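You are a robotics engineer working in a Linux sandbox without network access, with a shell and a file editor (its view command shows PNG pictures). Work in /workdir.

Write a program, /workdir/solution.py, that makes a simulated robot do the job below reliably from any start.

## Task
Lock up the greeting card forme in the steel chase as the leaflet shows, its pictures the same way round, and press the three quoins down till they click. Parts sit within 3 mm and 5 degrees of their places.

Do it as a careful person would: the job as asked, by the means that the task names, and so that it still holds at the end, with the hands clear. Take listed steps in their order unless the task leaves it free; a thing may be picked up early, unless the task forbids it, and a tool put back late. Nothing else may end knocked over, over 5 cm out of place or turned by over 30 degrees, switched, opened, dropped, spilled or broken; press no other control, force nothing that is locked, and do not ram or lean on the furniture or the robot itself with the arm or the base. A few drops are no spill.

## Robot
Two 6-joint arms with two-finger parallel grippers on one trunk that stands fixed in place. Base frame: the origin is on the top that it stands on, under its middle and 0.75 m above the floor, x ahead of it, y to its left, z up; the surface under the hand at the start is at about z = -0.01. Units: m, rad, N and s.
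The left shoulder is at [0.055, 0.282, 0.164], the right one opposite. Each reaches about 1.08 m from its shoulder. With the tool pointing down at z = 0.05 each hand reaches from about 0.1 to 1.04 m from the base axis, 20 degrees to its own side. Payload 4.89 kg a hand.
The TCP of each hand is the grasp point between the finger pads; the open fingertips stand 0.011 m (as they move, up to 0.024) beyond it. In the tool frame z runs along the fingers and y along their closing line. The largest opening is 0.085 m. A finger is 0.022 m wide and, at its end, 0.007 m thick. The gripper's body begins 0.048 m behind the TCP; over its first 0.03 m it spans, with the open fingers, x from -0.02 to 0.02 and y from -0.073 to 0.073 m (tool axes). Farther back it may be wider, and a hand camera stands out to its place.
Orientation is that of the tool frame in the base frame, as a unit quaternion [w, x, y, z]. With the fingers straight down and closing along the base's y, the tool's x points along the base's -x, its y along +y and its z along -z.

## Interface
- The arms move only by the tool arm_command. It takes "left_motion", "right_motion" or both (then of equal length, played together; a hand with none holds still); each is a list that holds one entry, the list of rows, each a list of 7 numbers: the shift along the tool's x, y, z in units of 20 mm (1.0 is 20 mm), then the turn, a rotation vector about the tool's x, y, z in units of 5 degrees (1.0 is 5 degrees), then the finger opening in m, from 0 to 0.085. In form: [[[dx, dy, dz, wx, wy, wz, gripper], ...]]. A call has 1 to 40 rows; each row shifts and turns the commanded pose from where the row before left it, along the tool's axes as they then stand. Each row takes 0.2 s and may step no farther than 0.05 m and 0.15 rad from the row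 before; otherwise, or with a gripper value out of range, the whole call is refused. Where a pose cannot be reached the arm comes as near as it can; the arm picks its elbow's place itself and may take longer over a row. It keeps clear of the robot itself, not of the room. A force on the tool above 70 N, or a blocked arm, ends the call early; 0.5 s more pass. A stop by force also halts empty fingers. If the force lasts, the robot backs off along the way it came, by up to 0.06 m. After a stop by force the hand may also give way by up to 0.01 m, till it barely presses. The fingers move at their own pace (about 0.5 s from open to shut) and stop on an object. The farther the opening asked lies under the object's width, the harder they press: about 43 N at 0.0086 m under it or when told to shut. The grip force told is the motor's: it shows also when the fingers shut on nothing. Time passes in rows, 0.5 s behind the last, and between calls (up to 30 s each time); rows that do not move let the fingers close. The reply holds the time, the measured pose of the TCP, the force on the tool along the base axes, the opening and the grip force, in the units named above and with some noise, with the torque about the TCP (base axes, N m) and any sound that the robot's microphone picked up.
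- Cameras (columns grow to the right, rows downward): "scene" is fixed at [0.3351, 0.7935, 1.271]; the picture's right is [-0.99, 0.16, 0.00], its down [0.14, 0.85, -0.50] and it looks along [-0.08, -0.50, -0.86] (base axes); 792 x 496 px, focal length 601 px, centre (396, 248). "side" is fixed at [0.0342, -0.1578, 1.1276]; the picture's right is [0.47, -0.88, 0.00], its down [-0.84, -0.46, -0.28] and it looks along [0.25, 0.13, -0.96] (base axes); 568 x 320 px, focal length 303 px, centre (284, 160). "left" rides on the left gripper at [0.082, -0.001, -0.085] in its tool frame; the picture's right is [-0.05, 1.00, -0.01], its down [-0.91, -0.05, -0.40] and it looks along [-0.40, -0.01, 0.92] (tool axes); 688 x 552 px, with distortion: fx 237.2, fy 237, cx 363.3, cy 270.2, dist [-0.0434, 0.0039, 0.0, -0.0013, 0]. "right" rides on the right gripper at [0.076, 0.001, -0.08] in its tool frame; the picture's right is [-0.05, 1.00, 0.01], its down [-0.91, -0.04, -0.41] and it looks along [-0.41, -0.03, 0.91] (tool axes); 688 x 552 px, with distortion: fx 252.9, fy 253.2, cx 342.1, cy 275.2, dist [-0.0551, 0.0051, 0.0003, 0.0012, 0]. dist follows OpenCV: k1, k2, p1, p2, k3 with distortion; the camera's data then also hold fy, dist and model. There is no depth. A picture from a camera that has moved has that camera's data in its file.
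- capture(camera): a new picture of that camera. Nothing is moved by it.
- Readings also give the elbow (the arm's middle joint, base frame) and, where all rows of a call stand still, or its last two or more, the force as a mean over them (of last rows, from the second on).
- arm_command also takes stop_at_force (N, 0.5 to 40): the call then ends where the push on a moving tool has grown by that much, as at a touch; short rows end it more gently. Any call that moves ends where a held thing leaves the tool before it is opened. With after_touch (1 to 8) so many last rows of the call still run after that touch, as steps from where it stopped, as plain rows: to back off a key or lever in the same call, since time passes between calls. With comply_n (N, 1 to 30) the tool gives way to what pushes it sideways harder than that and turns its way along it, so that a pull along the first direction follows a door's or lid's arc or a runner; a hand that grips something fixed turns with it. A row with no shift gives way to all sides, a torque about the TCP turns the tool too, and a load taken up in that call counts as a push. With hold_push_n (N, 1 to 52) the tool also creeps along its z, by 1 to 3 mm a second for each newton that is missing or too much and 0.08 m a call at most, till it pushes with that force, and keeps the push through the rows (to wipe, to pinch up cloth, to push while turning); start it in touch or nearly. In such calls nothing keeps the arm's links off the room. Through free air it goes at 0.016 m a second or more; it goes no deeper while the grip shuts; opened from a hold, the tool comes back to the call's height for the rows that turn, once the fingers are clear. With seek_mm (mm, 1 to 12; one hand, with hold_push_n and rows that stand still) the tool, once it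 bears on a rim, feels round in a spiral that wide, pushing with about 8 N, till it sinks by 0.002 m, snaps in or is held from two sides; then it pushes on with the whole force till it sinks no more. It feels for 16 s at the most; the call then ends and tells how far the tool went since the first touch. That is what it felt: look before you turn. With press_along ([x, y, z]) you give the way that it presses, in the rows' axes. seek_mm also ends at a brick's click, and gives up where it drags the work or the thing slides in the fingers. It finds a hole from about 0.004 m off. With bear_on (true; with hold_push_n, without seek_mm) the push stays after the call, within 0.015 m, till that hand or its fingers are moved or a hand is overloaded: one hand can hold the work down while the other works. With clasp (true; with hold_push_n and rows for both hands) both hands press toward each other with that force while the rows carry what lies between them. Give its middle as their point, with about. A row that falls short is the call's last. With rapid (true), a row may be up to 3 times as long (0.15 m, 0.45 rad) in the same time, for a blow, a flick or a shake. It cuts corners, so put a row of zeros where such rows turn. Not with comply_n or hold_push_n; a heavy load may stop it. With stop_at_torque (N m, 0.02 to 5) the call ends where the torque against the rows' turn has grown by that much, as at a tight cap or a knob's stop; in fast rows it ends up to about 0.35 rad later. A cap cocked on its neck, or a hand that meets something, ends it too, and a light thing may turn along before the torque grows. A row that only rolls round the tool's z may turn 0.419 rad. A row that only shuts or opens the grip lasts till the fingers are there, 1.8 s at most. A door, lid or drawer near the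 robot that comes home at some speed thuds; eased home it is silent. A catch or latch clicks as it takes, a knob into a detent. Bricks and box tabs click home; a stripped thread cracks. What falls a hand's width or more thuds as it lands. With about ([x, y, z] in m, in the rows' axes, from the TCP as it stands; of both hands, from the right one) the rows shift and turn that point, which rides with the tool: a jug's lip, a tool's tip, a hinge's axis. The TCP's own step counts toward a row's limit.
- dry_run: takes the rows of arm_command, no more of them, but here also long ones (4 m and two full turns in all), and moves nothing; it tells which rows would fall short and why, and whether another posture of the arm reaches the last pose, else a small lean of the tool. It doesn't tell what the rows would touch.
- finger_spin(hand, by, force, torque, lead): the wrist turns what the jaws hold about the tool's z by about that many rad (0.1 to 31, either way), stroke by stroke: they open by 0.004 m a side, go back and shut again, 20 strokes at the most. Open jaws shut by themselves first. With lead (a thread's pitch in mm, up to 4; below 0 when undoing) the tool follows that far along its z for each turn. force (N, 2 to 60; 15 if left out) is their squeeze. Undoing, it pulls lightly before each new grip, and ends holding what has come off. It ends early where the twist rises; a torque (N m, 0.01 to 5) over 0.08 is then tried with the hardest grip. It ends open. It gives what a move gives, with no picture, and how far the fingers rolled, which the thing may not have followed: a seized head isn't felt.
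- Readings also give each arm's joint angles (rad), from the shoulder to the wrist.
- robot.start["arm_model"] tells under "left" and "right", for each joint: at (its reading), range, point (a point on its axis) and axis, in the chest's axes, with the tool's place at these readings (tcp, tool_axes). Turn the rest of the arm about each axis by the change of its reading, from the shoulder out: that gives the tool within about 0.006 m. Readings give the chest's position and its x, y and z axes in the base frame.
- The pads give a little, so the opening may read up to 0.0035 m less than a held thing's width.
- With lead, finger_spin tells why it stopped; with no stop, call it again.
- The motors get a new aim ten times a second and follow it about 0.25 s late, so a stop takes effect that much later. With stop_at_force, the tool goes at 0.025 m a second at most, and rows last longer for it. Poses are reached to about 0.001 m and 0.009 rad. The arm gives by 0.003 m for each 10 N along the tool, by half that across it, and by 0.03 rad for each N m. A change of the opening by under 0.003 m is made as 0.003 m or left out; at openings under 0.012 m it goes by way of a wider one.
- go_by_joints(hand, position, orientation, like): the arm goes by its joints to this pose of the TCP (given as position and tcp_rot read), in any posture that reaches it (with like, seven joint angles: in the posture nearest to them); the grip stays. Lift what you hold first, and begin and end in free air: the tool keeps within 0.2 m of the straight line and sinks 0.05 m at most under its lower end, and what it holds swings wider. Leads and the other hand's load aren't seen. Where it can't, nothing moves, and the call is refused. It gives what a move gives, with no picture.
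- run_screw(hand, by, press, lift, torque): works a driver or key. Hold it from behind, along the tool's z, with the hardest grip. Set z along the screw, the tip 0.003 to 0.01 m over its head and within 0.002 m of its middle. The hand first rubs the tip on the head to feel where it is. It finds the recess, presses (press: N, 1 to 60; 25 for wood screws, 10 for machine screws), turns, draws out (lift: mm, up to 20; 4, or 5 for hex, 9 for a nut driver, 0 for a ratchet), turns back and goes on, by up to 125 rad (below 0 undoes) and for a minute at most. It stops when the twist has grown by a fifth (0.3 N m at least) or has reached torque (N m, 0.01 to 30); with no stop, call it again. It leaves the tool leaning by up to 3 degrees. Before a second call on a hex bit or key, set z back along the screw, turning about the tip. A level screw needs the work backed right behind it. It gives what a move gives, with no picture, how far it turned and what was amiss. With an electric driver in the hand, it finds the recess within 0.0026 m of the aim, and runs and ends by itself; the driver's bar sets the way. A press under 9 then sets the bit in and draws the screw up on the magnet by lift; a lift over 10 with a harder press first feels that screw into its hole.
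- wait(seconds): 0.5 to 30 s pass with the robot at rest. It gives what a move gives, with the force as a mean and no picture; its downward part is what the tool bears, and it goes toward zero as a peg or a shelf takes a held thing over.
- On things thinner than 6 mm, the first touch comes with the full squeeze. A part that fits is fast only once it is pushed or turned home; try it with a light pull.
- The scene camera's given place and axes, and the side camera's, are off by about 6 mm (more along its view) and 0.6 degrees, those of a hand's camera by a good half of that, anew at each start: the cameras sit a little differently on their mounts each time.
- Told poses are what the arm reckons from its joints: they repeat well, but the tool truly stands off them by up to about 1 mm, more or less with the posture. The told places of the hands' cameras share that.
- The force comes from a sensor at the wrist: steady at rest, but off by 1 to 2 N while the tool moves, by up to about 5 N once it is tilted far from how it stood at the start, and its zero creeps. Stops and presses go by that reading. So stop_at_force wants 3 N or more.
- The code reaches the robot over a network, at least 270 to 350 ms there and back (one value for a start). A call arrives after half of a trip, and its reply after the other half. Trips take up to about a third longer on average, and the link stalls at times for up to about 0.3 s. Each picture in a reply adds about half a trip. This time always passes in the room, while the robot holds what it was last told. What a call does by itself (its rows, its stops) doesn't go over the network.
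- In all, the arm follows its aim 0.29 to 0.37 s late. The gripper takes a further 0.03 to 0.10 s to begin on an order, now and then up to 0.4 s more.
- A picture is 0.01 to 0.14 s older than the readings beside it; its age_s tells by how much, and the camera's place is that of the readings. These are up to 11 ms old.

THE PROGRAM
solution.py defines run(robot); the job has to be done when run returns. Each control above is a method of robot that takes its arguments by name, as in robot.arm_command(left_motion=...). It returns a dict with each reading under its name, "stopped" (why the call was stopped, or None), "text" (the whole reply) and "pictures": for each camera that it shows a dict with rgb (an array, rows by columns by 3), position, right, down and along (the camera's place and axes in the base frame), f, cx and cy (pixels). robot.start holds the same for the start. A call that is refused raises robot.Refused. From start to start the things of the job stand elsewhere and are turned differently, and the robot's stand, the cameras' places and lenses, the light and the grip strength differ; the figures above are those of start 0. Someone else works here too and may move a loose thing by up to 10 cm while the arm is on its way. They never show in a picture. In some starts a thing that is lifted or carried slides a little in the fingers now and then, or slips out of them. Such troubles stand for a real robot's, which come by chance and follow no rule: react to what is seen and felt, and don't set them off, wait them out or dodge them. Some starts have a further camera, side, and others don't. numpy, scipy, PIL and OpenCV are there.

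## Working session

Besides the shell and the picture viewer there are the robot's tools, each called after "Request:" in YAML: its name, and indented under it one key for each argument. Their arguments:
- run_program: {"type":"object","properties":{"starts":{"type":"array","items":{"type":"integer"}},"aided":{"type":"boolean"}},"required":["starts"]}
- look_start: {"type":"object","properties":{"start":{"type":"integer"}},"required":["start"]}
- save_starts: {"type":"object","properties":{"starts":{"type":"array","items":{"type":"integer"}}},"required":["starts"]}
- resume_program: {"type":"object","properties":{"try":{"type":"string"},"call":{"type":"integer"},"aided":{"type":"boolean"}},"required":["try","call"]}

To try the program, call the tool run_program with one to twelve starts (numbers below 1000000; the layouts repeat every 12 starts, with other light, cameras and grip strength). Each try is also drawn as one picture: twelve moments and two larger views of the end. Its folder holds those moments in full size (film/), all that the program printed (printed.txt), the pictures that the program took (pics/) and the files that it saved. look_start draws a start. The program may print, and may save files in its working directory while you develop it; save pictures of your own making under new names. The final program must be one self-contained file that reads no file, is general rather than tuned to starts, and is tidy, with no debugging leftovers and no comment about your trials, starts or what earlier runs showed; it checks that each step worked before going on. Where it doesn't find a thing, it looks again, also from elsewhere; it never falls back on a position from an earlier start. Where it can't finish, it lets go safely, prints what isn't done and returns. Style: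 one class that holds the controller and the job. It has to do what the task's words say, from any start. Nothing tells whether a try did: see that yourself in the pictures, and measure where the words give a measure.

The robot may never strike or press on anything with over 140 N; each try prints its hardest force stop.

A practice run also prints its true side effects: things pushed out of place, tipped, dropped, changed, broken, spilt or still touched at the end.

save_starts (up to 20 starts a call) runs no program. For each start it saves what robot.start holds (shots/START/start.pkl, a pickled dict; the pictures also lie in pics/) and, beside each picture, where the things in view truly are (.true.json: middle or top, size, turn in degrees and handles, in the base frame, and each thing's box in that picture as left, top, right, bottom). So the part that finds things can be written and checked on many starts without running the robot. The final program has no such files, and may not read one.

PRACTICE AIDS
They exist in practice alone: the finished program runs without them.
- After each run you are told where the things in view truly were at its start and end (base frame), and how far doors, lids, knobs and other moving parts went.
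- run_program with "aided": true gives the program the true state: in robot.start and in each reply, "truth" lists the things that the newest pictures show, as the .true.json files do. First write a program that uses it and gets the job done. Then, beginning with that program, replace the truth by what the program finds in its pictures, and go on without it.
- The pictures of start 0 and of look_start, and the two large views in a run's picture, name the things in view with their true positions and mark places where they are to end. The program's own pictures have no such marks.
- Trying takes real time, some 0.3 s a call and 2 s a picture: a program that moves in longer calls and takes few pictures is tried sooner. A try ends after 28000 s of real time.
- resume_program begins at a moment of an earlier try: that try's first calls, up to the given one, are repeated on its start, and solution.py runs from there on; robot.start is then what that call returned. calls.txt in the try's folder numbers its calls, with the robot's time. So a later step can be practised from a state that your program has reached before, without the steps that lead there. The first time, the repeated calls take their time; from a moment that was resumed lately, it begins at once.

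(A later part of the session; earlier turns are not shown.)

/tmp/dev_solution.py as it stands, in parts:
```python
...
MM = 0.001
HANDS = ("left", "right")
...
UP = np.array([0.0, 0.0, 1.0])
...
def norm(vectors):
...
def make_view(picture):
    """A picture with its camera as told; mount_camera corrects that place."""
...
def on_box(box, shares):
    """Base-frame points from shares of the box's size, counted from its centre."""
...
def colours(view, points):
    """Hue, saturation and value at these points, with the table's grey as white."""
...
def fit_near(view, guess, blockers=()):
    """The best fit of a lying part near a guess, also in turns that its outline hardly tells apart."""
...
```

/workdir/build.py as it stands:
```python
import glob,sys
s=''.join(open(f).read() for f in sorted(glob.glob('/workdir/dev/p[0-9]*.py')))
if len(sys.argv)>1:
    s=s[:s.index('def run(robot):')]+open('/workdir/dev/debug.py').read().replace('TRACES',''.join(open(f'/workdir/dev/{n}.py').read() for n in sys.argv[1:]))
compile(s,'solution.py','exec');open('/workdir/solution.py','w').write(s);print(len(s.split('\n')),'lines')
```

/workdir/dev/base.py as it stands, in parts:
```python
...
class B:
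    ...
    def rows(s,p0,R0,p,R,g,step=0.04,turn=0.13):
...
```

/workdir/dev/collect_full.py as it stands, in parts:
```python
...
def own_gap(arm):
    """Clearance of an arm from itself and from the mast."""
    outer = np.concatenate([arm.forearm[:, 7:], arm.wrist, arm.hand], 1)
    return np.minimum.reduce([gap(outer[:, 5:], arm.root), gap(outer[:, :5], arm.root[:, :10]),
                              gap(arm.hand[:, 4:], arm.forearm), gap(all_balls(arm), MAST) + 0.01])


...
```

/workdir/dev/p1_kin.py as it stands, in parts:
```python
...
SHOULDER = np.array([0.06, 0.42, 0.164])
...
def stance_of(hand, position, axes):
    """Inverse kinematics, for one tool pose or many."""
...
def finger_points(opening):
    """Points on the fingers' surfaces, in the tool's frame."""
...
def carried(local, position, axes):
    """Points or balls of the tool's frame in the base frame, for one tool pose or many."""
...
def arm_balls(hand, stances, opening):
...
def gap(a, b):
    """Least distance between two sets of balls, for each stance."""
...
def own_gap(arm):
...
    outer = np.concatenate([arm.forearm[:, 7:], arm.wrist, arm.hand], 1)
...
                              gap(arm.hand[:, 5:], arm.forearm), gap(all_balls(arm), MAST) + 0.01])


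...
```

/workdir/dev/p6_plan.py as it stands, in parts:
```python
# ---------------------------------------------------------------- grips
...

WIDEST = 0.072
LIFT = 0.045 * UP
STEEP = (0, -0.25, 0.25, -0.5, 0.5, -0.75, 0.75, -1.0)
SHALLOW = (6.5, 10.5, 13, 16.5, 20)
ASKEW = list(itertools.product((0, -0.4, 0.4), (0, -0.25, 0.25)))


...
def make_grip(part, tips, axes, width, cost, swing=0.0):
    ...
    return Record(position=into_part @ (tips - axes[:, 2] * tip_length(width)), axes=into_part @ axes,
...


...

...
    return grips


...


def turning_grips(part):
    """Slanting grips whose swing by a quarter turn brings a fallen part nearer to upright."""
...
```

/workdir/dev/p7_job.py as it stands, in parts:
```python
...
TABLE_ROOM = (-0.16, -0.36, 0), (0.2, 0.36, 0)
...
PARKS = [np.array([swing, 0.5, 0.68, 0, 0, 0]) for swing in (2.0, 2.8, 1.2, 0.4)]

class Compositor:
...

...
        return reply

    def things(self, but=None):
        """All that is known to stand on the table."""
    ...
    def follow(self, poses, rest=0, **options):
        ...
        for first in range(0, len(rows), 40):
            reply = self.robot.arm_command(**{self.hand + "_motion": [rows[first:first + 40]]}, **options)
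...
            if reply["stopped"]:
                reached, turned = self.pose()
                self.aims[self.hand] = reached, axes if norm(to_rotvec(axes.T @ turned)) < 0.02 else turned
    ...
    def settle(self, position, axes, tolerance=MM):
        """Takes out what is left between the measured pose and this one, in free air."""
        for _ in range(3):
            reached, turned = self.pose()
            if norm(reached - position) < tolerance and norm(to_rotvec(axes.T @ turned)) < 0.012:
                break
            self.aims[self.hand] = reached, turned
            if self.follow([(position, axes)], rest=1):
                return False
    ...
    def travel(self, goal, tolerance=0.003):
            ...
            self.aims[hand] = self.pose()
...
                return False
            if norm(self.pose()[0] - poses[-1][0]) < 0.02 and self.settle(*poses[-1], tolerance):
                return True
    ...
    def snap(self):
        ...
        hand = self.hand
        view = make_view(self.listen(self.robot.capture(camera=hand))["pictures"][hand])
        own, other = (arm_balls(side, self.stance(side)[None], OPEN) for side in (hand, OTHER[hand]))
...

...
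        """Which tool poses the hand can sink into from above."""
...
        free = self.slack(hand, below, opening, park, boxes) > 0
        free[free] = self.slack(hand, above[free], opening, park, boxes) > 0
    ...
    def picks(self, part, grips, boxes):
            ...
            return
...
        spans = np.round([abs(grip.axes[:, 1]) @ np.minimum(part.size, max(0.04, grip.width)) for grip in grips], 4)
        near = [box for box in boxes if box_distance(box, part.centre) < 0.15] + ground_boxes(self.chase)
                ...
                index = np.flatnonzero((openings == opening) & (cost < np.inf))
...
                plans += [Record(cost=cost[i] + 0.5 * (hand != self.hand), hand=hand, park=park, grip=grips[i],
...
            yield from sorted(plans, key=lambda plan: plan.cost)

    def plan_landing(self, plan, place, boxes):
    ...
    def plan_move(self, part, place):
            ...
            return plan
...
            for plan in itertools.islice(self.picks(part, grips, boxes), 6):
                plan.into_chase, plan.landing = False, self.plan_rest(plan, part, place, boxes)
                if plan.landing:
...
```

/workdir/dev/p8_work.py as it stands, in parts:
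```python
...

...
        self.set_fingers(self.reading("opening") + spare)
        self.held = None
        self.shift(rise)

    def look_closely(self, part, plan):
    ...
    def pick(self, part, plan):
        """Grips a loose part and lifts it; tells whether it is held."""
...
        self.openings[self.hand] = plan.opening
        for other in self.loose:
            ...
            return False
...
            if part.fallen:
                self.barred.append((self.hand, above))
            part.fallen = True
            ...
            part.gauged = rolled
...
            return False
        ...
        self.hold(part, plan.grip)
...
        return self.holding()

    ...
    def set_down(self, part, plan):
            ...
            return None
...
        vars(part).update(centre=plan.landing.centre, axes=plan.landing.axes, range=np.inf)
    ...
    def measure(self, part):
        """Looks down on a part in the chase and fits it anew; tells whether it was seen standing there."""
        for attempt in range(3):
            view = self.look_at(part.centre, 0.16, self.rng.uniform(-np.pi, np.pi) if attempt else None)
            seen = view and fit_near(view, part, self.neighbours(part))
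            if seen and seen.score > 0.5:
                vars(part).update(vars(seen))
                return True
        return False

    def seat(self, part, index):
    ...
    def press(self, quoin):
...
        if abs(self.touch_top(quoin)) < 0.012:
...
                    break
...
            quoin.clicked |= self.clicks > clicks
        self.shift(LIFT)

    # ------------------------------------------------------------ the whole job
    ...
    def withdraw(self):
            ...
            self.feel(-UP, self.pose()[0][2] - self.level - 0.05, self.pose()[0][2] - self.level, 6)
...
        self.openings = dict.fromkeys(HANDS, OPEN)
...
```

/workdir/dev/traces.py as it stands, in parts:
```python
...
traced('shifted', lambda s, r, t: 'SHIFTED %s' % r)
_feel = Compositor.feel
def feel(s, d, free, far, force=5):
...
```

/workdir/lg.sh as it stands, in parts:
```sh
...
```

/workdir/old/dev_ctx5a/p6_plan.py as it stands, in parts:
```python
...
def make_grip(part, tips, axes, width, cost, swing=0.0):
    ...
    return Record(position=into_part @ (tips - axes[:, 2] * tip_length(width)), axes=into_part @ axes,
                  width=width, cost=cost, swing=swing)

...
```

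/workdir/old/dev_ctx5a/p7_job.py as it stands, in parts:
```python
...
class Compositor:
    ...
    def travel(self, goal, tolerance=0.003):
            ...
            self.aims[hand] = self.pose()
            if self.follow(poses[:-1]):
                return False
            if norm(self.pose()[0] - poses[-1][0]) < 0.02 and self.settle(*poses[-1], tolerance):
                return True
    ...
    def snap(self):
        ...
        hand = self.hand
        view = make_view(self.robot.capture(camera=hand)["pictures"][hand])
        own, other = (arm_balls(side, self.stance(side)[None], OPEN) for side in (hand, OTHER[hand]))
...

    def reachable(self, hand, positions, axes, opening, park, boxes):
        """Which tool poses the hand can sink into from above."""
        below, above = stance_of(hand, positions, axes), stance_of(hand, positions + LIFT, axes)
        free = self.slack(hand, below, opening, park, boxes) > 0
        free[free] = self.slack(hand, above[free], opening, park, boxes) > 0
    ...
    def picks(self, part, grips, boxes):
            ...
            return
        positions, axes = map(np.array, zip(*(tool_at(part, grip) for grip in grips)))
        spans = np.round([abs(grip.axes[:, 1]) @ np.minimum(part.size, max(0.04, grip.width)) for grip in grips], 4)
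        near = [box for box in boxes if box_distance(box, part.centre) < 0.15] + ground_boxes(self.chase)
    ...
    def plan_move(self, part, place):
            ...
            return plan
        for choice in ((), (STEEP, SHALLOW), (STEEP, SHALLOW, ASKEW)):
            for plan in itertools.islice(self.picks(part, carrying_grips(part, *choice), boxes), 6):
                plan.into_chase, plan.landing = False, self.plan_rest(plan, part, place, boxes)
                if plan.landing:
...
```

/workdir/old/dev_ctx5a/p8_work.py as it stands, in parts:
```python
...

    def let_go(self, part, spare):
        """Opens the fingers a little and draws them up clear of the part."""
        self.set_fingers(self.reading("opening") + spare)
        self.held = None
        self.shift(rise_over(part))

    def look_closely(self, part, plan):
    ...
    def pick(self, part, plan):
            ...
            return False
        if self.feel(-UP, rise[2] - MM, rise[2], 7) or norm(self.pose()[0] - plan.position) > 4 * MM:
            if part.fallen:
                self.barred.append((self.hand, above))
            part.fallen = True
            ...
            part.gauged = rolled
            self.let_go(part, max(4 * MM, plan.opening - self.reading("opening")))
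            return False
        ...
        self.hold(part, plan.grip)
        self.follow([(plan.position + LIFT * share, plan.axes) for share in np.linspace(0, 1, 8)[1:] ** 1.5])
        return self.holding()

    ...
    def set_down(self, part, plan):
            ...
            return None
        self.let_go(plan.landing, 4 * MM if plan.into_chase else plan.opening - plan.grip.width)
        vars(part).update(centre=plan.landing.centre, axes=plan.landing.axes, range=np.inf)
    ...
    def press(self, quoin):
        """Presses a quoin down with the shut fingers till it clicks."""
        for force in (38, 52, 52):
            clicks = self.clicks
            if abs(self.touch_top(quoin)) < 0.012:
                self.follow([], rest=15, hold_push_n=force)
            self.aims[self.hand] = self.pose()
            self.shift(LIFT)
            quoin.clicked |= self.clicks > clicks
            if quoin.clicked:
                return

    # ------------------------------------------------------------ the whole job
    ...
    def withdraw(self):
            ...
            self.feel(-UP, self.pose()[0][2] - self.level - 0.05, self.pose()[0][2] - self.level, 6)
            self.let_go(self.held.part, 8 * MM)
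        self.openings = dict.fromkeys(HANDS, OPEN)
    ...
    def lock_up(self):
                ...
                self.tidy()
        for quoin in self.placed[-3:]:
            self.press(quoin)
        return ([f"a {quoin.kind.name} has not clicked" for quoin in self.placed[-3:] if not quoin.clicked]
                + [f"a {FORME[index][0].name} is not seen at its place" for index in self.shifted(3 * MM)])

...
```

```bash
cd /workdir && cat ed.py && python - <<'E'
from ed import sub
sub('p1_kin', '''    """Clearance of an arm from itself and from the mast."""
    outer = np.concatenate([arm.forearm[:, 7:], arm.wrist, arm.hand], 1)
    return np.minimum.reduce([gap(outer[:, 5:], arm.root), gap(outer[:, :5], arm.root[:, :10]),
''', '''    """Clearance of an arm from itself, the mast and the collar that the robot keeps free round each arm's foot."""
    outer = np.concatenate([arm.forearm[:, 7:], arm.wrist, arm.hand], 1)
    x, y, z, radius = np.moveaxis(outer, -1, 0)
    collar = np.hypot(np.hypot(x - SHOULDER[0], abs(y) - SHOULDER[1]) - 0.074, z - 0.051) - 0.01 - radius
    return np.minimum.reduce([gap(outer[:, 5:], arm.root), gap(outer[:, :5], arm.root[:, :10]), collar.min(1),
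''')
sub('p6_plan', '''# A grip is the tool's position and axes in the frame of the part that it holds.
''', '''# A grip is the tool's position and axes in the frame of the part that it holds. The hand
# comes down to it from straight above, or else from as far aside as the grip says.
''')
sub('p6_plan', "width=width, cost=cost, swing=swing)", "width=width, cost=cost, swing=swing, aside=np.zeros(3))")
sub('p6_plan', '''def turning_grips(part):''', '''def sidelong_grips(part, boxes):
    """Grips that the hand comes to low down from aside, where no box lies in its way or the part's."""
    grips, box = [], standing(part)
    rim = on_box(box, waist_shares(box.size) - 0.4 * UP)
    for grip, run in itertools.product(carrying_grips(part, STEEP, (6.5,)), (-0.08, 0.08)):
        position, axes = tool_at(part, grip)
        aside = run * np.cross(axes[:, 1], UP)
        points = np.vstack([rim, carried(finger_points(grip.width + 0.02), position, axes)])
        if least_distance(boxes, points + np.linspace(0.1, 0.6, 6)[:, None, None] * (LIFT + aside)).min() > MM:
            grips.append(Record(**{**vars(grip), "aside": aside}))
    return grips


def turning_grips(part):''')
sub('p6_plan', '''LIFT = 0.045 * UP
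''', '''LIFT = 0.045 * UP
STEEP = (0, -0.25, 0.25, -0.5, 0.5, -0.75, 0.75, -1.0)
SHALLOW = (6.5, 10.5, 13, 16.5, 20)
ASKEW = list(itertools.product((0, -0.4, 0.4), (0, -0.25, 0.25)))
''')
sub('p7_job', '''STEEP = (0, -0.25, 0.25, -0.5, 0.5, -0.75, 0.75, -1.0)
SHALLOW = (6.5, 10.5, 13, 16.5, 20)
ASKEW = list(itertools.product((0, -0.4, 0.4), (0, -0.25, 0.25)))
''', '')
sub('p7_job', '''    def reachable(self, hand, positions, axes, opening, park, boxes):
        """Which tool poses the hand can sink into from above."""
        below, above = stance_of(hand, positions, axes), stance_of(hand, positions + LIFT, axes)
''', '''    def reachable(self, hand, positions, axes, opening, park, boxes, asides=0.0):
        """Which tool poses the hand can sink into from above."""
        below, above = stance_of(hand, positions, axes), stance_of(hand, positions + LIFT + asides, axes)
''')
sub('p7_job', '''        positions, axes = map(np.array, zip(*(tool_at(part, grip) for grip in grips)))
''', '''        positions, axes, asides = map(np.array, zip(*((*tool_at(part, grip), grip.aside) for grip in grips)))
''')
sub('p7_job', '''                plans += [Record(cost=cost[i] + 0.5 * (hand != self.hand), hand=hand, park=park, grip=grips[i],
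                                 opening=opening, position=positions[i], axes=axes[i])
                          for i in index[self.reachable(hand, positions[index], axes[index], opening, park, boxes)]]
''', '''                free = self.reachable(hand, positions[index], axes[index], opening, park, boxes, asides[index])
                plans += [Record(cost=cost[i] + 0.5 * (hand != self.hand), hand=hand, park=park, grip=grips[i],
                                 opening=opening, position=positions[i], axes=axes[i]) for i in index[free]]
''')
sub('p7_job', '''        for choice in ((), (STEEP, SHALLOW), (STEEP, SHALLOW, ASKEW)):
            for plan in itertools.islice(self.picks(part, carrying_grips(part, *choice), boxes), 6):
''', '''        for grips in fallback_grips(part, self.neighbours(part)):
            for plan in itertools.islice(self.picks(part, grips, boxes), 6):
''')
sub('p6_plan', '''def turning_grips(part):''', '''def fallback_grips(part, boxes):
    """Sets of grips that get a part out of an awkward spot, the plainest first."""
    yield carrying_grips(part)
    yield sidelong_grips(part, boxes)
    yield carrying_grips(part, STEEP, SHALLOW)
    yield carrying_grips(part, STEEP, SHALLOW, ASKEW)


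def turning_grips(part):''')
sub('p7_job', '''            if self.follow(poses[:-1]):
                return False
            if norm(''', '''            stopped = self.follow(poses[:-1])
            if stopped and "blocked" not in stopped:
                return False
            if norm(''')
sub('p8_work', '''        rise = rise_over(part)
        self.openings''', '''        rise = rise_over(part) + plan.grip.aside
        self.openings''')
sub('p8_work', '''        if self.feel(-UP, rise[2] - MM, rise[2], 7) or norm(self.pose()[0] - plan.position) > 4 * MM:
            if part.fallen:
''', '''        touched = self.feel(-rise / norm(rise), norm(rise) - MM, norm(rise), 7)
        if touched or norm(self.pose()[0] - plan.position) > 4 * MM:
            if part.fallen:
''')
sub('p8_work', '''        self.follow([(plan.position + LIFT * share, plan.axes) for share in np.linspace(0, 1, 8)[1:] ** 1.5])
''', '''        shares = np.linspace(0, 1, 8)[1:] ** 1.5
        self.follow([(plan.position + (LIFT + plan.grip.aside) * share, plan.axes) for share in shares])
''')
sub('p8_work', '''    def let_go(self, part, spare):
        """Opens the fingers a little and draws them up clear of the part."""
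        self.set_fingers(self.reading("opening") + spare)
        self.held = None
        self.shift(rise_over(part))
''', '''    def let_go(self, spare, rise):
        """Opens the fingers a little and draws them up."""
        self.set_fingers(self.reading("opening") + spare)
        self.held = None
        self.shift(rise)
''')
sub('p8_work', '''self.let_go(part, max(4 * MM, plan.opening - self.reading("opening")))''', '''self.let_go(max(4 * MM, plan.opening - self.reading("opening")), rise)''')
sub('p8_work', '''self.let_go(plan.landing, 4 * MM if plan.into_chase else plan.opening - plan.grip.width)''', '''self.let_go(4 * MM if plan.into_chase else plan.opening - plan.grip.width, rise_over(plan.landing))''')
sub('p8_work', '''self.let_go(self.held.part, 8 * MM)''', '''self.let_go(8 * MM, rise_over(self.held.part))''')
# sounds
sub('p7_job', '''            reply = self.robot.arm_command(**{self.hand + "_motion": [rows[first:first + 40]]}, **options)
            self.readings = dict(reply)
            self.clicks += any(sound in str(reply.get("heard")) for sound in ("snap", "click"))
''', '''            reply = self.robot.arm_command(**{self.hand + "_motion": [rows[first:first + 40]]}, **options)
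            self.readings = dict(self.listen(reply))
''')
sub('p7_job', '''    def things(self, but=None):''', '''    def listen(self, reply):
        """Counts the quoins that are heard to click in, less those that pop out again; returns the reply."""
        heard = str(reply.get("heard"))
        self.clicks += heard.count("snap") + heard.count("click") - heard.count("pop")
        return reply

    def things(self, but=None):''')
sub('p7_job', '''make_view(self.robot.capture(camera=hand)["pictures"][hand])''', '''make_view(self.listen(self.robot.capture(camera=hand))["pictures"][hand])''')
sub('p8_work', '''        """Presses a quoin down with the shut fingers till it clicks."""
        for force in (38, 52, 52):
            clicks = self.clicks
            if abs(self.touch_top(quoin)) < 0.012:
                self.follow([], rest=15, hold_push_n=force)
            self.aims[self.hand] = self.pose()
            self.shift(LIFT)
            quoin.clicked |= self.clicks > clicks
            if quoin.clicked:
                return
''', '''        """Presses a quoin with the shut fingers, slowly and ever harder, till it clicks; then eases off."""
        if abs(self.touch_top(quoin)) < 0.012:
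            (top, axes), clicks = self.aims[self.hand], self.clicks
            for depths in np.arange(1, 61).reshape(-1, 4) * MM / 2:
                stopped = self.follow([(top - depth * UP, axes) for depth in depths])
                if stopped or self.clicks > clicks or self.reading("contact_force")[2] > HARDEST_PRESS:
                    break
            self.follow([(position, axes) for position in np.linspace(self.aims[self.hand][0], top + 3 * MM * UP, 12)])
            quoin.clicked |= self.clicks > clicks
        self.shift(LIFT)
''')
sub('p7_job', '''PARKS = [''', '''HARDEST_PRESS = 55
PARKS = [''')
sub('p8_work', '''        for quoin in self.placed[-3:]:
            self.press(quoin)
        return ([f"a {quoin.kind.name} has not clicked" for quoin in self.placed[-3:] if not quoin.clicked]
''', '''        for _ in range(3):
            for quoin in sorted(self.placed[-3:], key=lambda quoin: quoin.clicked):
                if self.clicks < 3:
                    self.press(quoin)
        return (["a quoin has not clicked"] * (3 - self.clicks)
''')
E
python build.py traces && sed -i "s/f' REST{P.landing.centre.round(2)}')/f' REST{P.landing.centre.round(2)}{P.grip.aside.round(2)}')/" off.py && OMP_NUM_THREADS=1 python off.py; grep -h "REPLY" runs/02[0-2]_*/log.txt | grep -oE "\['[a-z, ]+'\]|, '[a-z, ]+'\]" | sort | uniq -c
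```

```text
def sub(f, a, b):
    p='/workdir/dev/'+f+'.py'; s=open(p).read()
    assert s.count(a)==1, (f, s.count(a), a)
    open(p,'w').write(s.replace(a,b))
2049 lines
0:  1r3.5 6l7.5 9r5.0 11l5.8 12l5.2 t=24
1:  0l2.8 1l5.0 2l2.7 4l2.8 6l4.0 11l4.8 12l4.2 t=18
2:  1l4.0 3l3.0
   [7 black quad NONE [0.15  0.371 0.003] -167] 11l4.8 12r4.7 13r2.1 REST[0.33 0.22 0.  ][0. 0. 0.] t=16
3:  8r3.4 11r4.8 12r4.2 13r4.7 REST[ 0.32 -0.48  0.  ][ 0.03 -0.07 -0.  ] t=18
4:  11l5.8 12l4.5 14l3.3 t=18
5:  7r5.0 8l3.0 11l4.8 12l4.9 t=17
6:  11r4.8 12r3.4 t=15
7:  3r3.3 5r3.3 7l3.0 9r4.0 11r5.8 12r4.5 t=22
8:  0r3.8 7r4.5 9r4.0 10r3.5 11r4.8 12l5.0 13r3.5 t=16
9:  1l4.7 7r4.9 11r4.8 12r4.5 15r4.7 REST[ 0.33 -0.39  0.  ][0. 0. 0.] t=9
10:  2l4.0 4l3.6 8r3.2 11r5.8 12r5.2 13r3.0 14r3.0 t=21
11:  5r2.9 11l4.8 12l3.4 t=14
      1 ['pop']
     58 ['snap']
```

```bash
cd /workdir && cat > t24.py <<'E'
from off import *
from t13 import pairs
j=world(2);p=min(j.loose,key=lambda p:norm(p.centre[:2]-[0.15,0.371]))
for name in ('lantern die','big die'): j.forget(*[q for q in j.loose if q.kind.name==name])
G=sidelong_grips(p,j.neighbours(p));print(len(G));out=[]
for g in G:
    P,A=tool_at(p,g)
    for h in HANDS:
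      for park in PARKS:
        st=stance_of(h,np.linspace(P,P+LIFT+g.aside,7),A);sl=j.slack(h,st,g.width+0.007,park,j.things(p))
        b=arm_balls(h,st,g.width+0.007).hand;col=(np.hypot(np.hypot(b[...,0]-0.06,abs(b[...,1])-0.42)-0.074,b[...,2]-0.051)-0.035-b[...,3]).min(1)
        out.append((-sl.min(),f'{h} p{park[0]} lean {np.arcsin(A[2,0]):.2f} {g.aside.round(2)} {(sl*1000).round()} collar {(col*1000).round()[:4]} {pairs(h,st[0],park,0.03)[0]}'))
for o in sorted(out)[:14]: print(o[1])
print(j.plan_move(p,j.place_of(7)) is not None)
E
OMP_NUM_THREADS=1 python t24.py
```

```text
64
left p0.4 lean 1.00 [ 0.08  0.02 -0.  ] [-1.  3.  9. 14. 19. 26. 33.] collar [-1.  3.  9. 18.] ('cam', 'sh')
left p1.2 lean 1.00 [ 0.08  0.02 -0.  ] [-1.  3.  9. 14. 19. 26. 33.] collar [-1.  3.  9. 18.] ('cam', 'sh')
left p2.0 lean 1.00 [ 0.08  0.02 -0.  ] [-1.  3.  9. 14. 19. 26. 33.] collar [-1.  3.  9. 18.] ('cam', 'sh')
left p2.8 lean 1.00 [ 0.08  0.02 -0.  ] [-1.  3.  9. 14. 19. 26. 33.] collar [-1.  3.  9. 18.] ('cam', 'sh')
left p0.4 lean -0.75 [ 0.08  0.02 -0.  ] [-10.  -0.   7.  16.  23.  30.  38.] collar [-10.  -0.   7.  16.] ('cam', 'sh')
left p1.2 lean -0.75 [ 0.08  0.02 -0.  ] [-10.  -0.   7.  16.  23.  30.  38.] collar [-10.  -0.   7.  16.] ('cam', 'sh')
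left p2.0 lean -0.75 [ 0.08  0.02 -0.  ] [-10.  -0.   7.  16.  23.  30.  38.] collar [-10.  -0.   7.  16.] ('cam', 'sh')
left p2.8 lean -0.75 [ 0.08  0.02 -0.  ] [-10.  -0.   7.  16.  23.  30.  38.] collar [-10.  -0.   7.  16.] ('cam', 'sh')
left p0.4 lean 1.00 [ 0.02 -0.08  0.  ] [-10.  -2.   5.  13.  21.  26.  28.] collar [-5.  1.  6. 14.] ('cam', 'fore')
left p1.2 lean 1.00 [ 0.02 -0.08  0.  ] [-10.  -2.   5.  13.  21.  26.  28.] collar [-5.  1.  6. 14.] ('cam', 'fore')
left p2.0 lean 1.00 [ 0.02 -0.08  0.  ] [-10.  -2.   5.  13.  21.  26.  28.] collar [-5.  1.  6. 14.] ('cam', 'fore')
left p2.8 lean 1.00 [ 0.02 -0.08  0.  ] [-10.  -2.   5.  13.  21.  26.  28.] collar [-5.  1.  6. 14.] ('cam', 'fore')
left p0.4 lean -0.75 [ 0.02 -0.08 -0.  ] [-15.  -4.   4.  12.  22.  33.  41.] collar [-15.  -4.   4.  12.] ('wrist', 'upper')
left p1.2 lean -0.75 [ 0.02 -0.08 -0.  ] [-15.  -4.   4.  12.  22.  33.  41.] collar [-15.  -4.   4.  12.] ('wrist', 'upper')
False
```

```bash
cd /workdir && python - <<'E'
from ed import sub
sub('p1_kin','z - 0.051) - 0.01 - radius','z - 0.051) - 0.006 - radius')
sub('p6_plan','''def carrying_grips(part, leans=(0, -0.25, 0.25, -0.5, -0.75), heights_mm=(6.5, 8.5, 10.5), askew=((0, 0),)):
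    """Grips that carry a part as it lies. Askew are the twists and rolls that the jaws take out."""
''','''def carrying_grips(part, leans=(0, -0.25, 0.25, -0.5, -0.75), heights_mm=(6.5, 8.5, 10.5), askew=((0, 0),),
                   inset=0.009):
    """Grips that carry a part as it lies, at least an inset from its ends.

    Askew are the twists and rolls that the jaws take out.
    """
''')
sub('p6_plan','max(0, length / 2 - 0.009)','max(0, length / 2 - inset)')
sub('p6_plan','carrying_grips(part, STEEP, (6.5,))','carrying_grips(part, STEEP, (6.5,), inset=0.004)')
E
python build.py traces; OMP_NUM_THREADS=1 python t24.py | grep -E "p2.0|True|False"; sed -i 's/sorted(out)\[:14\]/sorted(out)[:28]/' t24.py;  OMP_NUM_THREADS=1 python t24.py | grep -E "p2.0|True|False" | tail -4; OMP_NUM_THREADS=1 python off.py | grep -E "REST|NONE"
```

```text
2053 lines
left p2.0 lean 1.00 [ 0.08  0.02 -0.  ] [ 5.  6.  9. 13. 19. 26. 33.] collar [ 3.  7. 14. 23.] ('cam', 'sh')
left p2.0 lean 1.00 [ 0.08  0.02 -0.  ] [ 1.  7. 10. 14. 19. 26. 33.] collar [-1.  3.  9. 18.] ('cam', 'sh')
left p2.0 lean -0.75 [ 0.08  0.02 -0.  ] [-0.  6. 10. 16. 23. 30. 38.] collar [-4.  5. 12. 21.] ('cam', 'sh')
True
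left p2.0 lean -0.75 [ 0.02 -0.08 -0.  ] [-5.  3. 10. 18. 26. 34. 42.] collar [-9.  1.  8. 17.] ('wrist', 'upper')
left p2.0 lean 1.00 [ 0.08  0.02 -0.  ] [-5.  3.  8. 15. 20. 26. 33.] collar [-5. -1.  4. 13.] ('cam', 'sh')
right p2.0 lean 0.75 [ 0.02 -0.08  0.  ] [-6.  5. 12. 20. 20. 22. 25.] collar [-9.  1.  8. 17.] ('cam', 'osh')
True
2:  1l4.0 3l3.0 7l5.8 REST[0.33 0.34 0.  ][ 0.02 -0.08  0.  ] 11l4.8 12r4.7 13r3.3 t=13
3:  8r3.4 11r4.8 12r4.2 13r4.7 REST[ 0.32 -0.48  0.  ][ 0.03 -0.07 -0.  ] t=16
9:  1l4.7 7r4.9 11r4.8 12r4.5 15r4.7 REST[ 0.33 -0.39  0.  ][0. 0. 0.] t=8
```

```bash
cd /workdir && sed -n 1,205p dev/p5_parts.py
```

```text
# ---------------------------------------------------------------- finding things
# Parts and obstacles are boxes: records with a centre, axes and a size.

LYING = np.diag([0.02, 0.02, 0, 0, 0, 0.5])[[0, 1, 5]]


def make_box(centre, axes, size, **more):
    return Record(centre=np.array(centre, float), axes=axes, size=np.array(size, float), **more)


PLATES = [make_box([SHOULDER[0], side * SHOULDER[1], -0.004], np.eye(3), [0.201, 0.193, 0.008]) for side in (-1, 1)]


def covered_depth(points):
    """How far points lie below the top of the plates that the arms are mounted on."""
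    over = (abs(np.stack([points[..., 0], abs(points[..., 1])], -1) - SHOULDER[:2]) < PLATES[0].size[:2] / 2).all(-1)
    return np.maximum(0, -points[..., 2]) * over


def on_box(box, shares):
    """Base-frame points from shares of the box's size, counted from its centre."""
    return box.centre + (shares * box.size) @ box.axes.T


def box_distance(box, points):
    """Distance of points from a box, below zero inside it."""
    flat = np.reshape(points, (-1, 3))
    beyond = abs(box.axes.T @ flat.T - (box.centre @ box.axes)[:, None]) - box.size[:, None] / 2
    distance = np.sqrt((np.maximum(beyond, 0) ** 2).sum(0)) + np.minimum(beyond.max(0), 0)
    return distance.reshape(np.shape(points)[:-1])


def free_share(boxes, eye, points):
    """What share of the way from the eye to each point is free of the boxes."""
    share = np.ones(points.shape[:-1])
    for box in boxes:
        start, sight = (eye - box.centre) @ box.axes, (points - eye) @ box.axes + 1e-12
        middle, half = -start / sight, abs(box.size / 2 / sight)
        enters, leaves = (middle - half).max(-1), (middle + half).min(-1)
        share = np.where((enters < leaves) & (leaves > 0), np.minimum(share, enters), share)
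    return share


def behind(boxes, eye, points):
    """Which points one of the boxes hides from the eye."""
    return free_share(boxes, eye, points) < 0.985


def colours(view, points):
    """Hue, saturation and value at these points, with the table's grey as white."""
    image, seen = plan_picture(view, points)
    return cv2.cvtColor(image / view.white, cv2.COLOR_RGB2HSV), seen


def likeness(kind, hsv):
    """How well colours suit a kind of part, from 0 to 1."""
    off = hsv - kind.colour.mean(1)
    off[..., 0] = wrap(off[..., 0], 360)
    return np.clip(1 - ((abs(off) - np.ptp(kind.colour, axis=1) / 2) / np.float32([8, 0.1, 0.4])).max(-1), 0, 1)


def outline(view, part):
    """Shares along a part's outline side by side, their directions, and each wall's width in pixels."""
    along = np.roll(CORNERS, -1, 0) - CORNERS
    flat = CORNERS[:, None] + along[:, None] * np.linspace(0.14, 0.86, 12)[:, None]
    top, foot = (np.c_[flat.reshape(-1, 2), np.full(48, share)] for share in part.kind.band)
    foot[:, 2] += covered_depth(on_box(part, foot)) / part.size[2]
    directions = np.repeat(np.c_[along, np.zeros(4)], 12, 0)
    facing = (np.cross(directions, UP) @ part.axes.T * (view.position - on_box(part, top))).sum(1) > 0
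    width = norm(project(view, on_box(part, top)) - project(view, on_box(part, foot))) * facing
    return np.where(facing[:, None], foot, top), directions, width


def standard(values, seen, blur):
    """The seen values of a face as a unit vector, smoothed and rid of broad glare."""
    fine, broad = (cv2.GaussianBlur(np.float64(values * seen), None, sigma)[seen]
                   / cv2.GaussianBlur(np.float64(seen), None, sigma)[seen] for sigma in (blur, 4 + 2 * blur))
    return (fine - broad) / np.hypot(norm(fine - broad), 0.015 * norm(fine) + 1e-9)


def fit_part(view, guess, blockers=(), freedom=LYING, passes=4):
    """Fits a part to its outline and picture. Rows of freedom are the shifts and turns allowed.

    The result tells how much of the part is in sight and, as a score up to 1, how well it fits.
    """
    kind = guess.kind

    def moved(values):
        twist = values @ freedom
        return make_box(guess.centre + twist[:3], from_rotvec(twist[3:]) @ guess.axes, guess.size, kind=kind)

    def visible(points):
        return in_sight(view, project(view, points)) & ~behind(blockers, view.position, points)

    def picture_errors(part):
        green = sample(view.image, project(view, on_box(part, kind.spots)))[..., 1]
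        return standard(green, seen, blur) - wanted

    def edge_errors(part):
        return ((project(view, on_box(part, shares)) - found) * normals).sum(1)

    def misfit(values):
        part = moved(values)
        errors = [weights * np.arctan(edge_errors(part) / (0.4 * reach)), values]
        return np.concatenate(errors + ([] if kind.face is None else [20 * picture_errors(part)]))

    values = np.zeros(len(freedom))
    part = moved(values)
    pixel = norm(part.centre - view.position) / view.lens[0, 0]
    for span, blur in ((7 * MM, 4.0), (4 * MM, 2.5), (2 * MM, 1.5), (MM, 1.0))[-passes:]:
        seen = visible(on_box(part, kind.spots))
        if seen.mean() < 0.15:
            return Record(**vars(part), score=0.0, sight=0.0)
        reach = max(1.5, span / pixel)
        wanted = None if kind.face is None else standard(kind.face, seen, np.hypot(blur, 0.6 * pixel / MM))
        shares, directions, width = outline(view, part)
        found, normals, strength = trace_edges(view, on_box(part, shares), directions @ part.axes.T, reach)
        open_view = visible(on_box(part, shares))
        sharp = np.clip(strength / (0.04 * view.white.mean()) - 0.5, 0, 1) * open_view
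        weights = sharp * np.where(width > 0.7, 0.5, 1.0)
        values = least_squares(misfit, values, xtol=1e-3, ftol=1e-3, max_nfev=6,
                               jac=lambda v: approx_fprime(v, misfit, 0.01)).x
        part = moved(values)
    agree = sharp * (abs(edge_errors(part)) < 0.7 + 0.6 * MM / pixel + np.minimum(width, 1.5))
    sides = (agree.reshape(4, -1).sum(1) + 0.5) / (open_view.reshape(4, -1).sum(1) + 1)
    like = likeness(kind, colours(view, on_box(part, kind.spots))[0])[seen]
    if kind.face is None:
        part.score = np.sqrt(like.mean()) * (sides.mean() + sides.min()) / 2
    else:
        match = max(0, 1 - (picture_errors(part) ** 2).sum() / 2)
        part.score = match * np.sqrt(min(1, 2 * like.mean()) * (0.4 + 0.6 * sides.mean()))
    part.sight = min(seen.mean(), open_view.mean())
    return part


def fit_near(view, guess, blockers=()):
    """The best fit of a lying part near a guess, also in turns that its outline hardly tells apart."""
    def better(best, shift, angle, passes):
        start = make_box(guess.centre + guess.axes @ shift, turn(2, angle) @ guess.axes, guess.size, kind=guess.kind)
        other = fit_part(view, start, blockers, passes=passes)
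        return other if other.score > best.score + 0.02 else best

    best = fit_part(view, guess, blockers, passes=2)
    if best.sight and best.score < 0.85:
        best = better(best, np.zeros(3), 0, 4)
    guess = best
    for angle in [np.pi] if best.kind.ways == 1 else [0.5, -0.5] if best.kind is COIN_DIE else []:
        if 0.3 < best.score < 0.92:
            best = better(best, np.zeros(3), angle, 3)
    return best


def peaks(strength, floor, count):
    spots = np.argwhere((strength == cv2.dilate(strength, np.ones((9, 9)))) & (strength > floor))
    return spots[np.argsort(-strength[tuple(spots.T)])[:count]]


def best_turn(like, spot, size, slant):
    """The shift (in cells) and turn at which a box covers the patch at a spot best, and how well."""
    radius, travel = int(norm(size) / 2 + norm(slant)) + 4, int(size.max() / 2) + 2
    patch = cv2.getRectSubPix(like, (2 * (radius + travel) + 1,) * 2, (float(spot[1]), float(spot[0])))
    best = (-1, None, None)
    for yaw in np.linspace(0, np.pi, int(12 + 0.6 * size.max()), endpoint=False):
        top = (CORNERS * size) @ turn(2, yaw)[:2, :2].T + radius
        inside = np.zeros((2 * radius + 1,) * 2, np.float32)
        cv2.fillConvexPoly(inside, cv2.convexHull(np.int32(np.r_[top, top + slant][:, ::-1] * 16)), 1, shift=4)
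        ring = cv2.dilate(inside, np.ones((7, 7))) - inside
        cover = cv2.matchTemplate(patch, inside / inside.sum() - ring / ring.sum(), cv2.TM_CCORR)
        if cover.max() > best[0]:
            best = (cover.max(), np.array(np.unravel_index(cover.argmax(), cover.shape)) - travel, yaw)
    return best


def spot_parts(view, kinds, scale, level, blockers, known=()):
    """Parts of these kinds that a view shows standing at this level, other than the known ones."""
    cell, height = 2 * MM, view.position[2] - level
    radius = min(1.3 * height, 0.5)
    grid = plan_grid(view.position + UP * (0.02 - height), (radius, radius), cell)
    hsv, usable = colours(view, grid)
    usable[usable] = ~behind(blockers, view.position, grid[usable] - (view.position - grid[usable]) * 0.02 / height)
    parts = []
    for kind in kinds:
        size = kind.size * scale
        like = likeness(kind, hsv) * usable
        if kind is COIN_DIE:
            ring = cv2.resize(kind.face, (11, 11), interpolation=cv2.INTER_AREA)
            strength = np.pad(cv2.matchTemplate(hsv[..., 2].copy(), ring, cv2.TM_CCOEFF_NORMED), 5) * like - 0.45
        else:
            blur = 0.3 * size[:2].min() / cell
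            strength = cv2.GaussianBlur(like, None, blur) - cv2.GaussianBlur(like, None, 2.5 * blur)
        tried = []
        for spot in peaks(strength, 0.12, 30):
            point = grid[tuple(spot)]
            if len(tried) > 8 or any(box_distance(box, point) < 0.01 for box in [*tried, *known]):
                continue
            slant = (view.position - point)[:2] / height * size[2] * np.ptp(kind.band)
            cover, shift, yaw = (1, np.zeros(2), 0) if kind is COIN_DIE else best_turn(
                like, spot, size[:2] / cell, slant / cell)
            sight = (point + np.r_[shift * cell, 0] - view.position) * (height - size[2]) / (height - 0.02)
            guess = make_box(view.position + sight - UP * size[2] / 2, turn(2, yaw), size, kind=kind)
            tried.append(guess)
            if cover > 0.25 and all(part.score < 0.85 or box_distance(part, guess.centre) > 0 for part in parts):
                parts.append(fit_near(view, guess, blockers))
    return parts
```

```bash
cd /workdir && cat > t25.py <<'E'
from st import *
V=views('022_start100');ims=[]
for n,v in V.items():
    if n<442: continue
    j=state(v);p=j.placed[7];f=fit_near(v,p,j.neighbours(p));print(n,round(f.score,2),round(f.sight,2),((f.centre-p.centre)*1000).round(1),np.median(colours(v,on_box(p,p.kind.spots))[0].reshape(-1,3),0).round(2))
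    ims.append(crop(v,p.centre,0.04,[f],180))
tile(ims,7)
E
OMP_NUM_THREADS=1 python t25.py
```

```text
443 0.33 0.17 [-0.9  0.3  0. ] [2.3046e+02 1.0000e-01 6.7000e-01]
445 0.37 0.23 [0.1 0.1 0. ] [2.2431e+02 1.3000e-01 6.4000e-01]
447 0.35 0.5 [0.1 0.3 0. ] [2.1813e+02 1.5000e-01 6.7000e-01]
449 0.42 1.0 [0.3 0.3 0. ] [2.1709e+02 1.7000e-01 6.3000e-01]
451 0.38 1.0 [0.1 0.1 0. ] [2.2068e+02 1.0000e-01 2.9000e-01]
453 0.38 1.0 [0.1 0.2 0. ] [2.2522e+02 1.0000e-01 4.2000e-01]
455 0.67 0.75 [-0.2 -0.3  0. ] [2.1997e+02 1.0000e-01 3.7000e-01]
```

View /workdir/pics/a.png

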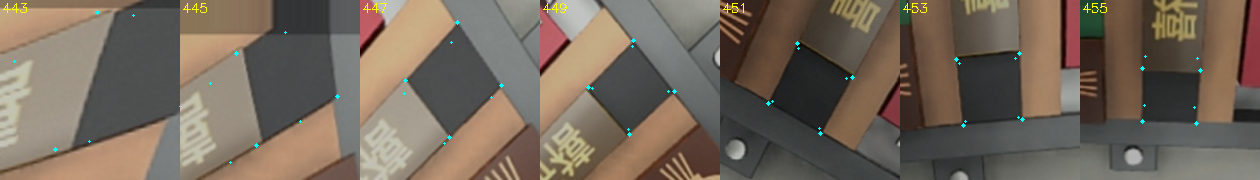

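```bash
cd /workdir && python - <<'E'
from ed import sub
sub('p8_work','''        """Looks down on a part in the chase and fits it anew; tells whether it was seen standing there."""
        for attempt in range(3):
            view = self.look_at(part.centre, 0.16, self.rng.uniform(-np.pi, np.pi) if attempt else None)
            seen = view and fit_near(view, part, self.neighbours(part))
            if seen and seen.score > 0.5:
                vars(part).update(vars(seen))
                return True
        return False
''','''        """Looks down on a part in the chase and fits it anew; tells whether it stands there.

        An unmarked part that shows only faintly is felt for as well.
        """
        best = Record(score=0.0)
        for attempt in range(3):
            view = self.look_at(part.centre, 0.16, self.rng.uniform(-np.pi, np.pi) if attempt else None)
            if view:
                best = max(best, fit_near(view, part, self.neighbours(part)), key=lambda fit: fit.score)
            if best.score > 0.5:
                break
        found = best.score > 0.5
        if not found and best.score > 0.3 and part.kind.face is None:
            found = abs(self.touch_top(best)) < 1.5 * MM
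            self.shift(LIFT)
        if found:
            vars(part).update(vars(best))
        return found
''')
E
python build.py traces
```

```text
2063 lines
```

Request:
run_program:
  starts: [104,110,123]

```text
start 104: the program ran to its end; ended at 1642 s after 604 calls; force stops 0; side effects: none; picture: runs/025_start104/film.png
truly, at the start (base frame, m): long wooden stick middle [0.045, -0.109, 0.0], turned -144.0 degrees; copper lantern die middle [0.411, -0.286, 0.004], turned 171.0 degrees; green spacer middle [0.322, -0.441, 0.001], turned -85.0 degrees; big brass die middle [0.374, -0.582, 0.004], turned 26.0 degrees; green spacer middle [0.407, -0.349, 0.001], turned -168.0 degrees; copper lantern die middle [0.392, -0.144, 0.004], turned 5.0 degrees; long wooden stick middle [0.164, 0.082, 0.0], turned -33.0 degrees; black quad middle [0.098, -0.306, 0.001], turned 165.0 degrees; long brass die middle [0.339, -0.351, 0.004], turned 142.0 degrees; small coin die middle [0.208, -0.364, 0.004], turned 123.0 degrees; black quad middle [0.229, -0.437, 0.001], turned -169.0 degrees; long wooden stick middle [0.271, 0.133, 0.0], turned 94.0 degrees; dark side stick middle [0.173, -0.199, 0.0], turned -173.0 degrees; red spring quoin middle [0.226, 0.344, 0.002], turned -108.0 degrees; red spring quoin middle [0.463, 0.045, 0.002], turned 59.0 degrees; blue spring quoin middle [0.346, 0.119, 0.002], turned -174.0 degrees
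truly, at the end (base frame, m): long wooden stick middle [0.246, -0.131, 0.005], turned -85.0 degrees; copper lantern die middle [0.321, -0.187, 0.008], turned -85.0 degrees; green spacer middle [0.318, -0.162, 0.006], turned -85.0 degrees; big brass die middle [0.315, -0.124, 0.008], turned -85.0 degrees; green spacer middle [0.311, -0.085, 0.006], turned 95.0 degrees; copper lantern die middle [0.309, -0.061, 0.008], turned -85.0 degrees; long wooden stick middle [0.345, -0.121, 0.005], turned -85.0 degrees; black quad middle [0.272, -0.198, 0.006], turned 95.0 degrees; long brass die middle [0.264, -0.117, 0.008], turned -85.0 degrees; small coin die middle [0.269, -0.175, 0.008], turned 95.0 degrees; black quad middle [0.259, -0.06, 0.006], turned -175.0 degrees; long wooden stick middle [0.284, -0.127, 0.005], turned 95.0 degrees; dark side stick middle [0.303, -0.215, 0.005], turned -85.0 degrees; red spring quoin middle [0.228, -0.177, 0.006], turned -85.0 degrees; red spring quoin middle [0.22, -0.093, 0.006], turned -85.0 degrees; blue spring quoin middle [0.305, -0.236, 0.006], turned 96.0 degrees
The forme is locked up and all three quoins have clicked.
calls 604 pictures 130 cpu 139 clock 1641.9

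start 110: the program ran to its end; ended at 1285 s after 545 calls; force stops 0; side effects: none; picture: runs/025_start110/film.png
truly, at the start (base frame, m): long wooden stick middle [0.203, 0.23, 0.002], turned -68.0 degrees; copper lantern die middle [0.226, 0.4, 0.005], turned 102.0 degrees; green spacer middle [0.313, -0.276, 0.003], turned 49.0 degrees; big brass die middle [0.108, -0.298, 0.005], turned -53.0 degrees; green spacer middle [0.362, -0.217, 0.003], turned 68.0 degrees; copper lantern die middle [0.256, -0.203, 0.005], turned -119.0 degrees; long wooden stick middle [0.389, 0.181, 0.002], turned 166.0 degrees; black quad middle [0.15, 0.371, 0.003], turned 103.0 degrees; long brass die middle [0.075, -0.176, 0.005], turned 144.0 degrees; small coin die middle [0.333, -0.456, 0.005], turned 157.0 degrees; black quad middle [0.387, -0.153, 0.003], turned 144.0 degrees; long wooden stick middle [0.346, 0.403, 0.002], turned 41.0 degrees; dark side stick middle [0.254, 0.263, 0.002], turned -1.0 degrees; red spring quoin middle [0.065, 0.276, 0.003], turned 50.0 degrees; red spring quoin middle [0.382, 0.106, 0.003], turned -93.0 degrees; blue spring quoin middle [0.418, -0.022, 0.003], turned 84.0 degrees
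truly, at the end (base frame, m): long wooden stick middle [0.338, 0.015, 0.007], turned -84.0 degrees; copper lantern die middle [0.315, -0.051, 0.01], turned -84.0 degrees; green spacer middle [0.304, 0.051, 0.008], turned -84.0 degrees; big brass die middle [0.308, 0.012, 0.01], turned -84.0 degrees; green spacer middle [0.312, -0.026, 0.008], turned -84.0 degrees; copper lantern die middle [0.301, 0.075, 0.01], turned -84.0 degrees; long wooden stick middle [0.277, 0.009, 0.007], turned 96.0 degrees; black quad middle [0.251, 0.076, 0.008], turned 96.0 degrees; long brass die middle [0.257, 0.018, 0.01], turned -84.0 degrees; small coin die middle [0.263, -0.039, 0.01], turned -174.0 degrees; black quad middle [0.266, -0.062, 0.008], turned 96.0 degrees; long wooden stick middle [0.239, 0.005, 0.007], turned -84.0 degrees; dark side stick middle [0.298, -0.078, 0.007], turned -84.0 degrees; red spring quoin middle [0.222, -0.042, 0.008], turned -84.0 degrees; red spring quoin middle [0.213, 0.042, 0.008], turned 96.0 degrees; blue spring quoin middle [0.3, -0.1, 0.008], turned -84.0 degrees
The forme is locked up and all three quoins have clicked.
calls 545 pictures 102 cpu 98 clock 1285.3

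start 123: the program ran to its end; ended at 1398 s after 534 calls; force stops 0; side effects: none; picture: runs/025_start123/film.png
truly, at the start (base frame, m): long wooden stick middle [0.406, 0.143, 0.002], turned -111.0 degrees; copper lantern die middle [0.22, -0.321, 0.005], turned -1.0 degrees; green spacer middle [0.45, 0.046, 0.003], turned 22.0 degrees; big brass die middle [-0.001, -0.229, 0.005], turned 74.0 degrees; green spacer middle [0.328, 0.026, 0.003], turned -61.0 degrees; copper lantern die middle [0.363, -0.292, 0.005], turned 130.0 degrees; long wooden stick middle [0.172, 0.288, 0.002], turned -158.0 degrees; black quad middle [0.329, -0.402, 0.003], turned 130.0 degrees; long brass die middle [0.263, -0.489, 0.005], turned 103.0 degrees; small coin die middle [0.448, -0.508, 0.005], turned -50.0 degrees; black quad middle [0.312, 0.36, 0.003], turned -145.0 degrees; long wooden stick middle [0.432, 0.321, 0.002], turned 111.0 degrees; dark side stick middle [0.154, -0.017, 0.002], turned -44.0 degrees; red spring quoin middle [0.154, -0.494, 0.003], turned -158.0 degrees; red spring quoin middle [0.2, 0.178, 0.003], turned 87.0 degrees; blue spring quoin middle [0.139, -0.168, 0.003], turned -27.0 degrees
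truly, at the end (base frame, m): long wooden stick middle [0.347, -0.113, 0.007], turned 89.0 degrees; copper lantern die middle [0.315, -0.175, 0.01], turned -91.0 degrees; green spacer middle [0.316, -0.15, 0.008], turned -91.0 degrees; big brass die middle [0.316, -0.112, 0.01], turned -91.0 degrees; green spacer middle [0.317, -0.074, 0.008], turned -91.0 degrees; copper lantern die middle [0.318, -0.049, 0.01], turned -91.0 degrees; long wooden stick middle [0.286, -0.112, 0.007], turned 89.0 degrees; black quad middle [0.266, -0.18, 0.008], turned 89.0 degrees; long brass die middle [0.267, -0.1, 0.01], turned -91.0 degrees; small coin die middle [0.266, -0.157, 0.01], turned -91.0 degrees; black quad middle [0.269, -0.042, 0.008], turned -1.0 degrees; long wooden stick middle [0.248, -0.111, 0.007], turned 89.0 degrees; dark side stick middle [0.295, -0.2, 0.007], turned 89.0 degrees; red spring quoin middle [0.225, -0.155, 0.008], turned 89.0 degrees; red spring quoin middle [0.227, -0.07, 0.008], turned -91.0 degrees; blue spring quoin middle [0.294, -0.221, 0.008], turned -91.0 degrees
The forme is locked up and all three quoins have clicked.
calls 534 pictures 115 cpu 126 clock 1398.3
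```

```bash
cd /workdir && for r in 104 110 123; do echo == $r; ./lg.sh 025_start$r 'LOST|REST|NONE|DRAG|WIDE|REJECTED|FAILED|REPLY|SHIFTED \[[0-9]|False  ?[os]|seat [0-9]+ False' 150; done
```

```text
== 104
 394 REPLY stopped in row 7 (left hand): the held thing left the tool; the commanded pose is now the measured one [] []
 394 l pick False open-width -9.7 rolled False 
 415 l pick False open-width 7.2 rolled True 
 415 l plan_move REST side stick turns 2 swing 0.0 to [321.1 -403.7 -0.6] 
 425 l plan_move REST side stick turns 2 swing 0.0 to [344.3 -378.2 -0.6] 
 435 l plan_move REST side stick turns 2 swing 1.6 to [332.6 -380.0 49.8] 
 445 l plan_move REST side stick turns 2 swing 1.6 to [327.1 -378.0 49.8] 
 454 l plan_move REST side stick turns 1 swing 1.6 to [333.5 -414.4 0.1] 
 464 l plan_move REST side stick turns 1 swing 1.6 to [345.0 -432.7 0.1] 
 568 REPLY None ['snap'] []
 579 REPLY None ['snap'] []
 592 REPLY None ['snap'] []
== 110
 258 l plan_move REST black quad turns 0 swing 0.0 to [325.6 297.9 2.9] 
 259 REPLY None ["row 23 (row 23: the arm would meet the robot's body; short by 0.006 m and 0.052 rad)"] []
 270 l travel FAILED [ 0.47  0.28  0.21  0.99  0.18 -0.12] got [ 0.43  0.29  0.21  0.97  0.18 -0.16] 
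 272 l plan_move REST black quad turns 0 swing 0.0 to [341.2 269.4 2.9] 
 465 r plan_move REST red quoin turns 0 swing 0.0 to [331.1 302.2 3.4] 
 467 r plan_move REST red quoin turns 0 swing 0.0 to [317.4 262.5 3.4] 
 512 REPLY None ['snap'] []
 525 REPLY None ['snap'] []
 535 REPLY None ['snap'] []
== 123
 293 REPLY stopped in row 7 (right hand): the held thing left the tool; the commanded pose is now the measured one [] []
 293 r travel FAILED [-0.82  0.42  0.31  0.19  0.17 -0.71] got [ 0.55  0.29  0.31  0.23  0.02 -0.05] 
 293 r lower LOST 
 453 r plan_move REST red quoin turns 0 swing 0.0 to [318.0 -458.3 3.2] 
 459 r plan_move REST red quoin turns 0 swing 0.0 to [304.1 -469.6 3.2] 
 504 REPLY None ['snap'] []
 513 REPLY None ['snap'] []
 524 REPLY None ['snap'] []
```

```bash
cd /workdir && rm -rf old/dev_ctx5b && cp -r dev old/dev_ctx5b && python - <<'E'
s=open('dev/traces.py').read()
open('dev/traces.py','w').write(s[:s.index('_feel = Compositor.feel')])
E
python build.py traces
```

```text
2058 lines
```

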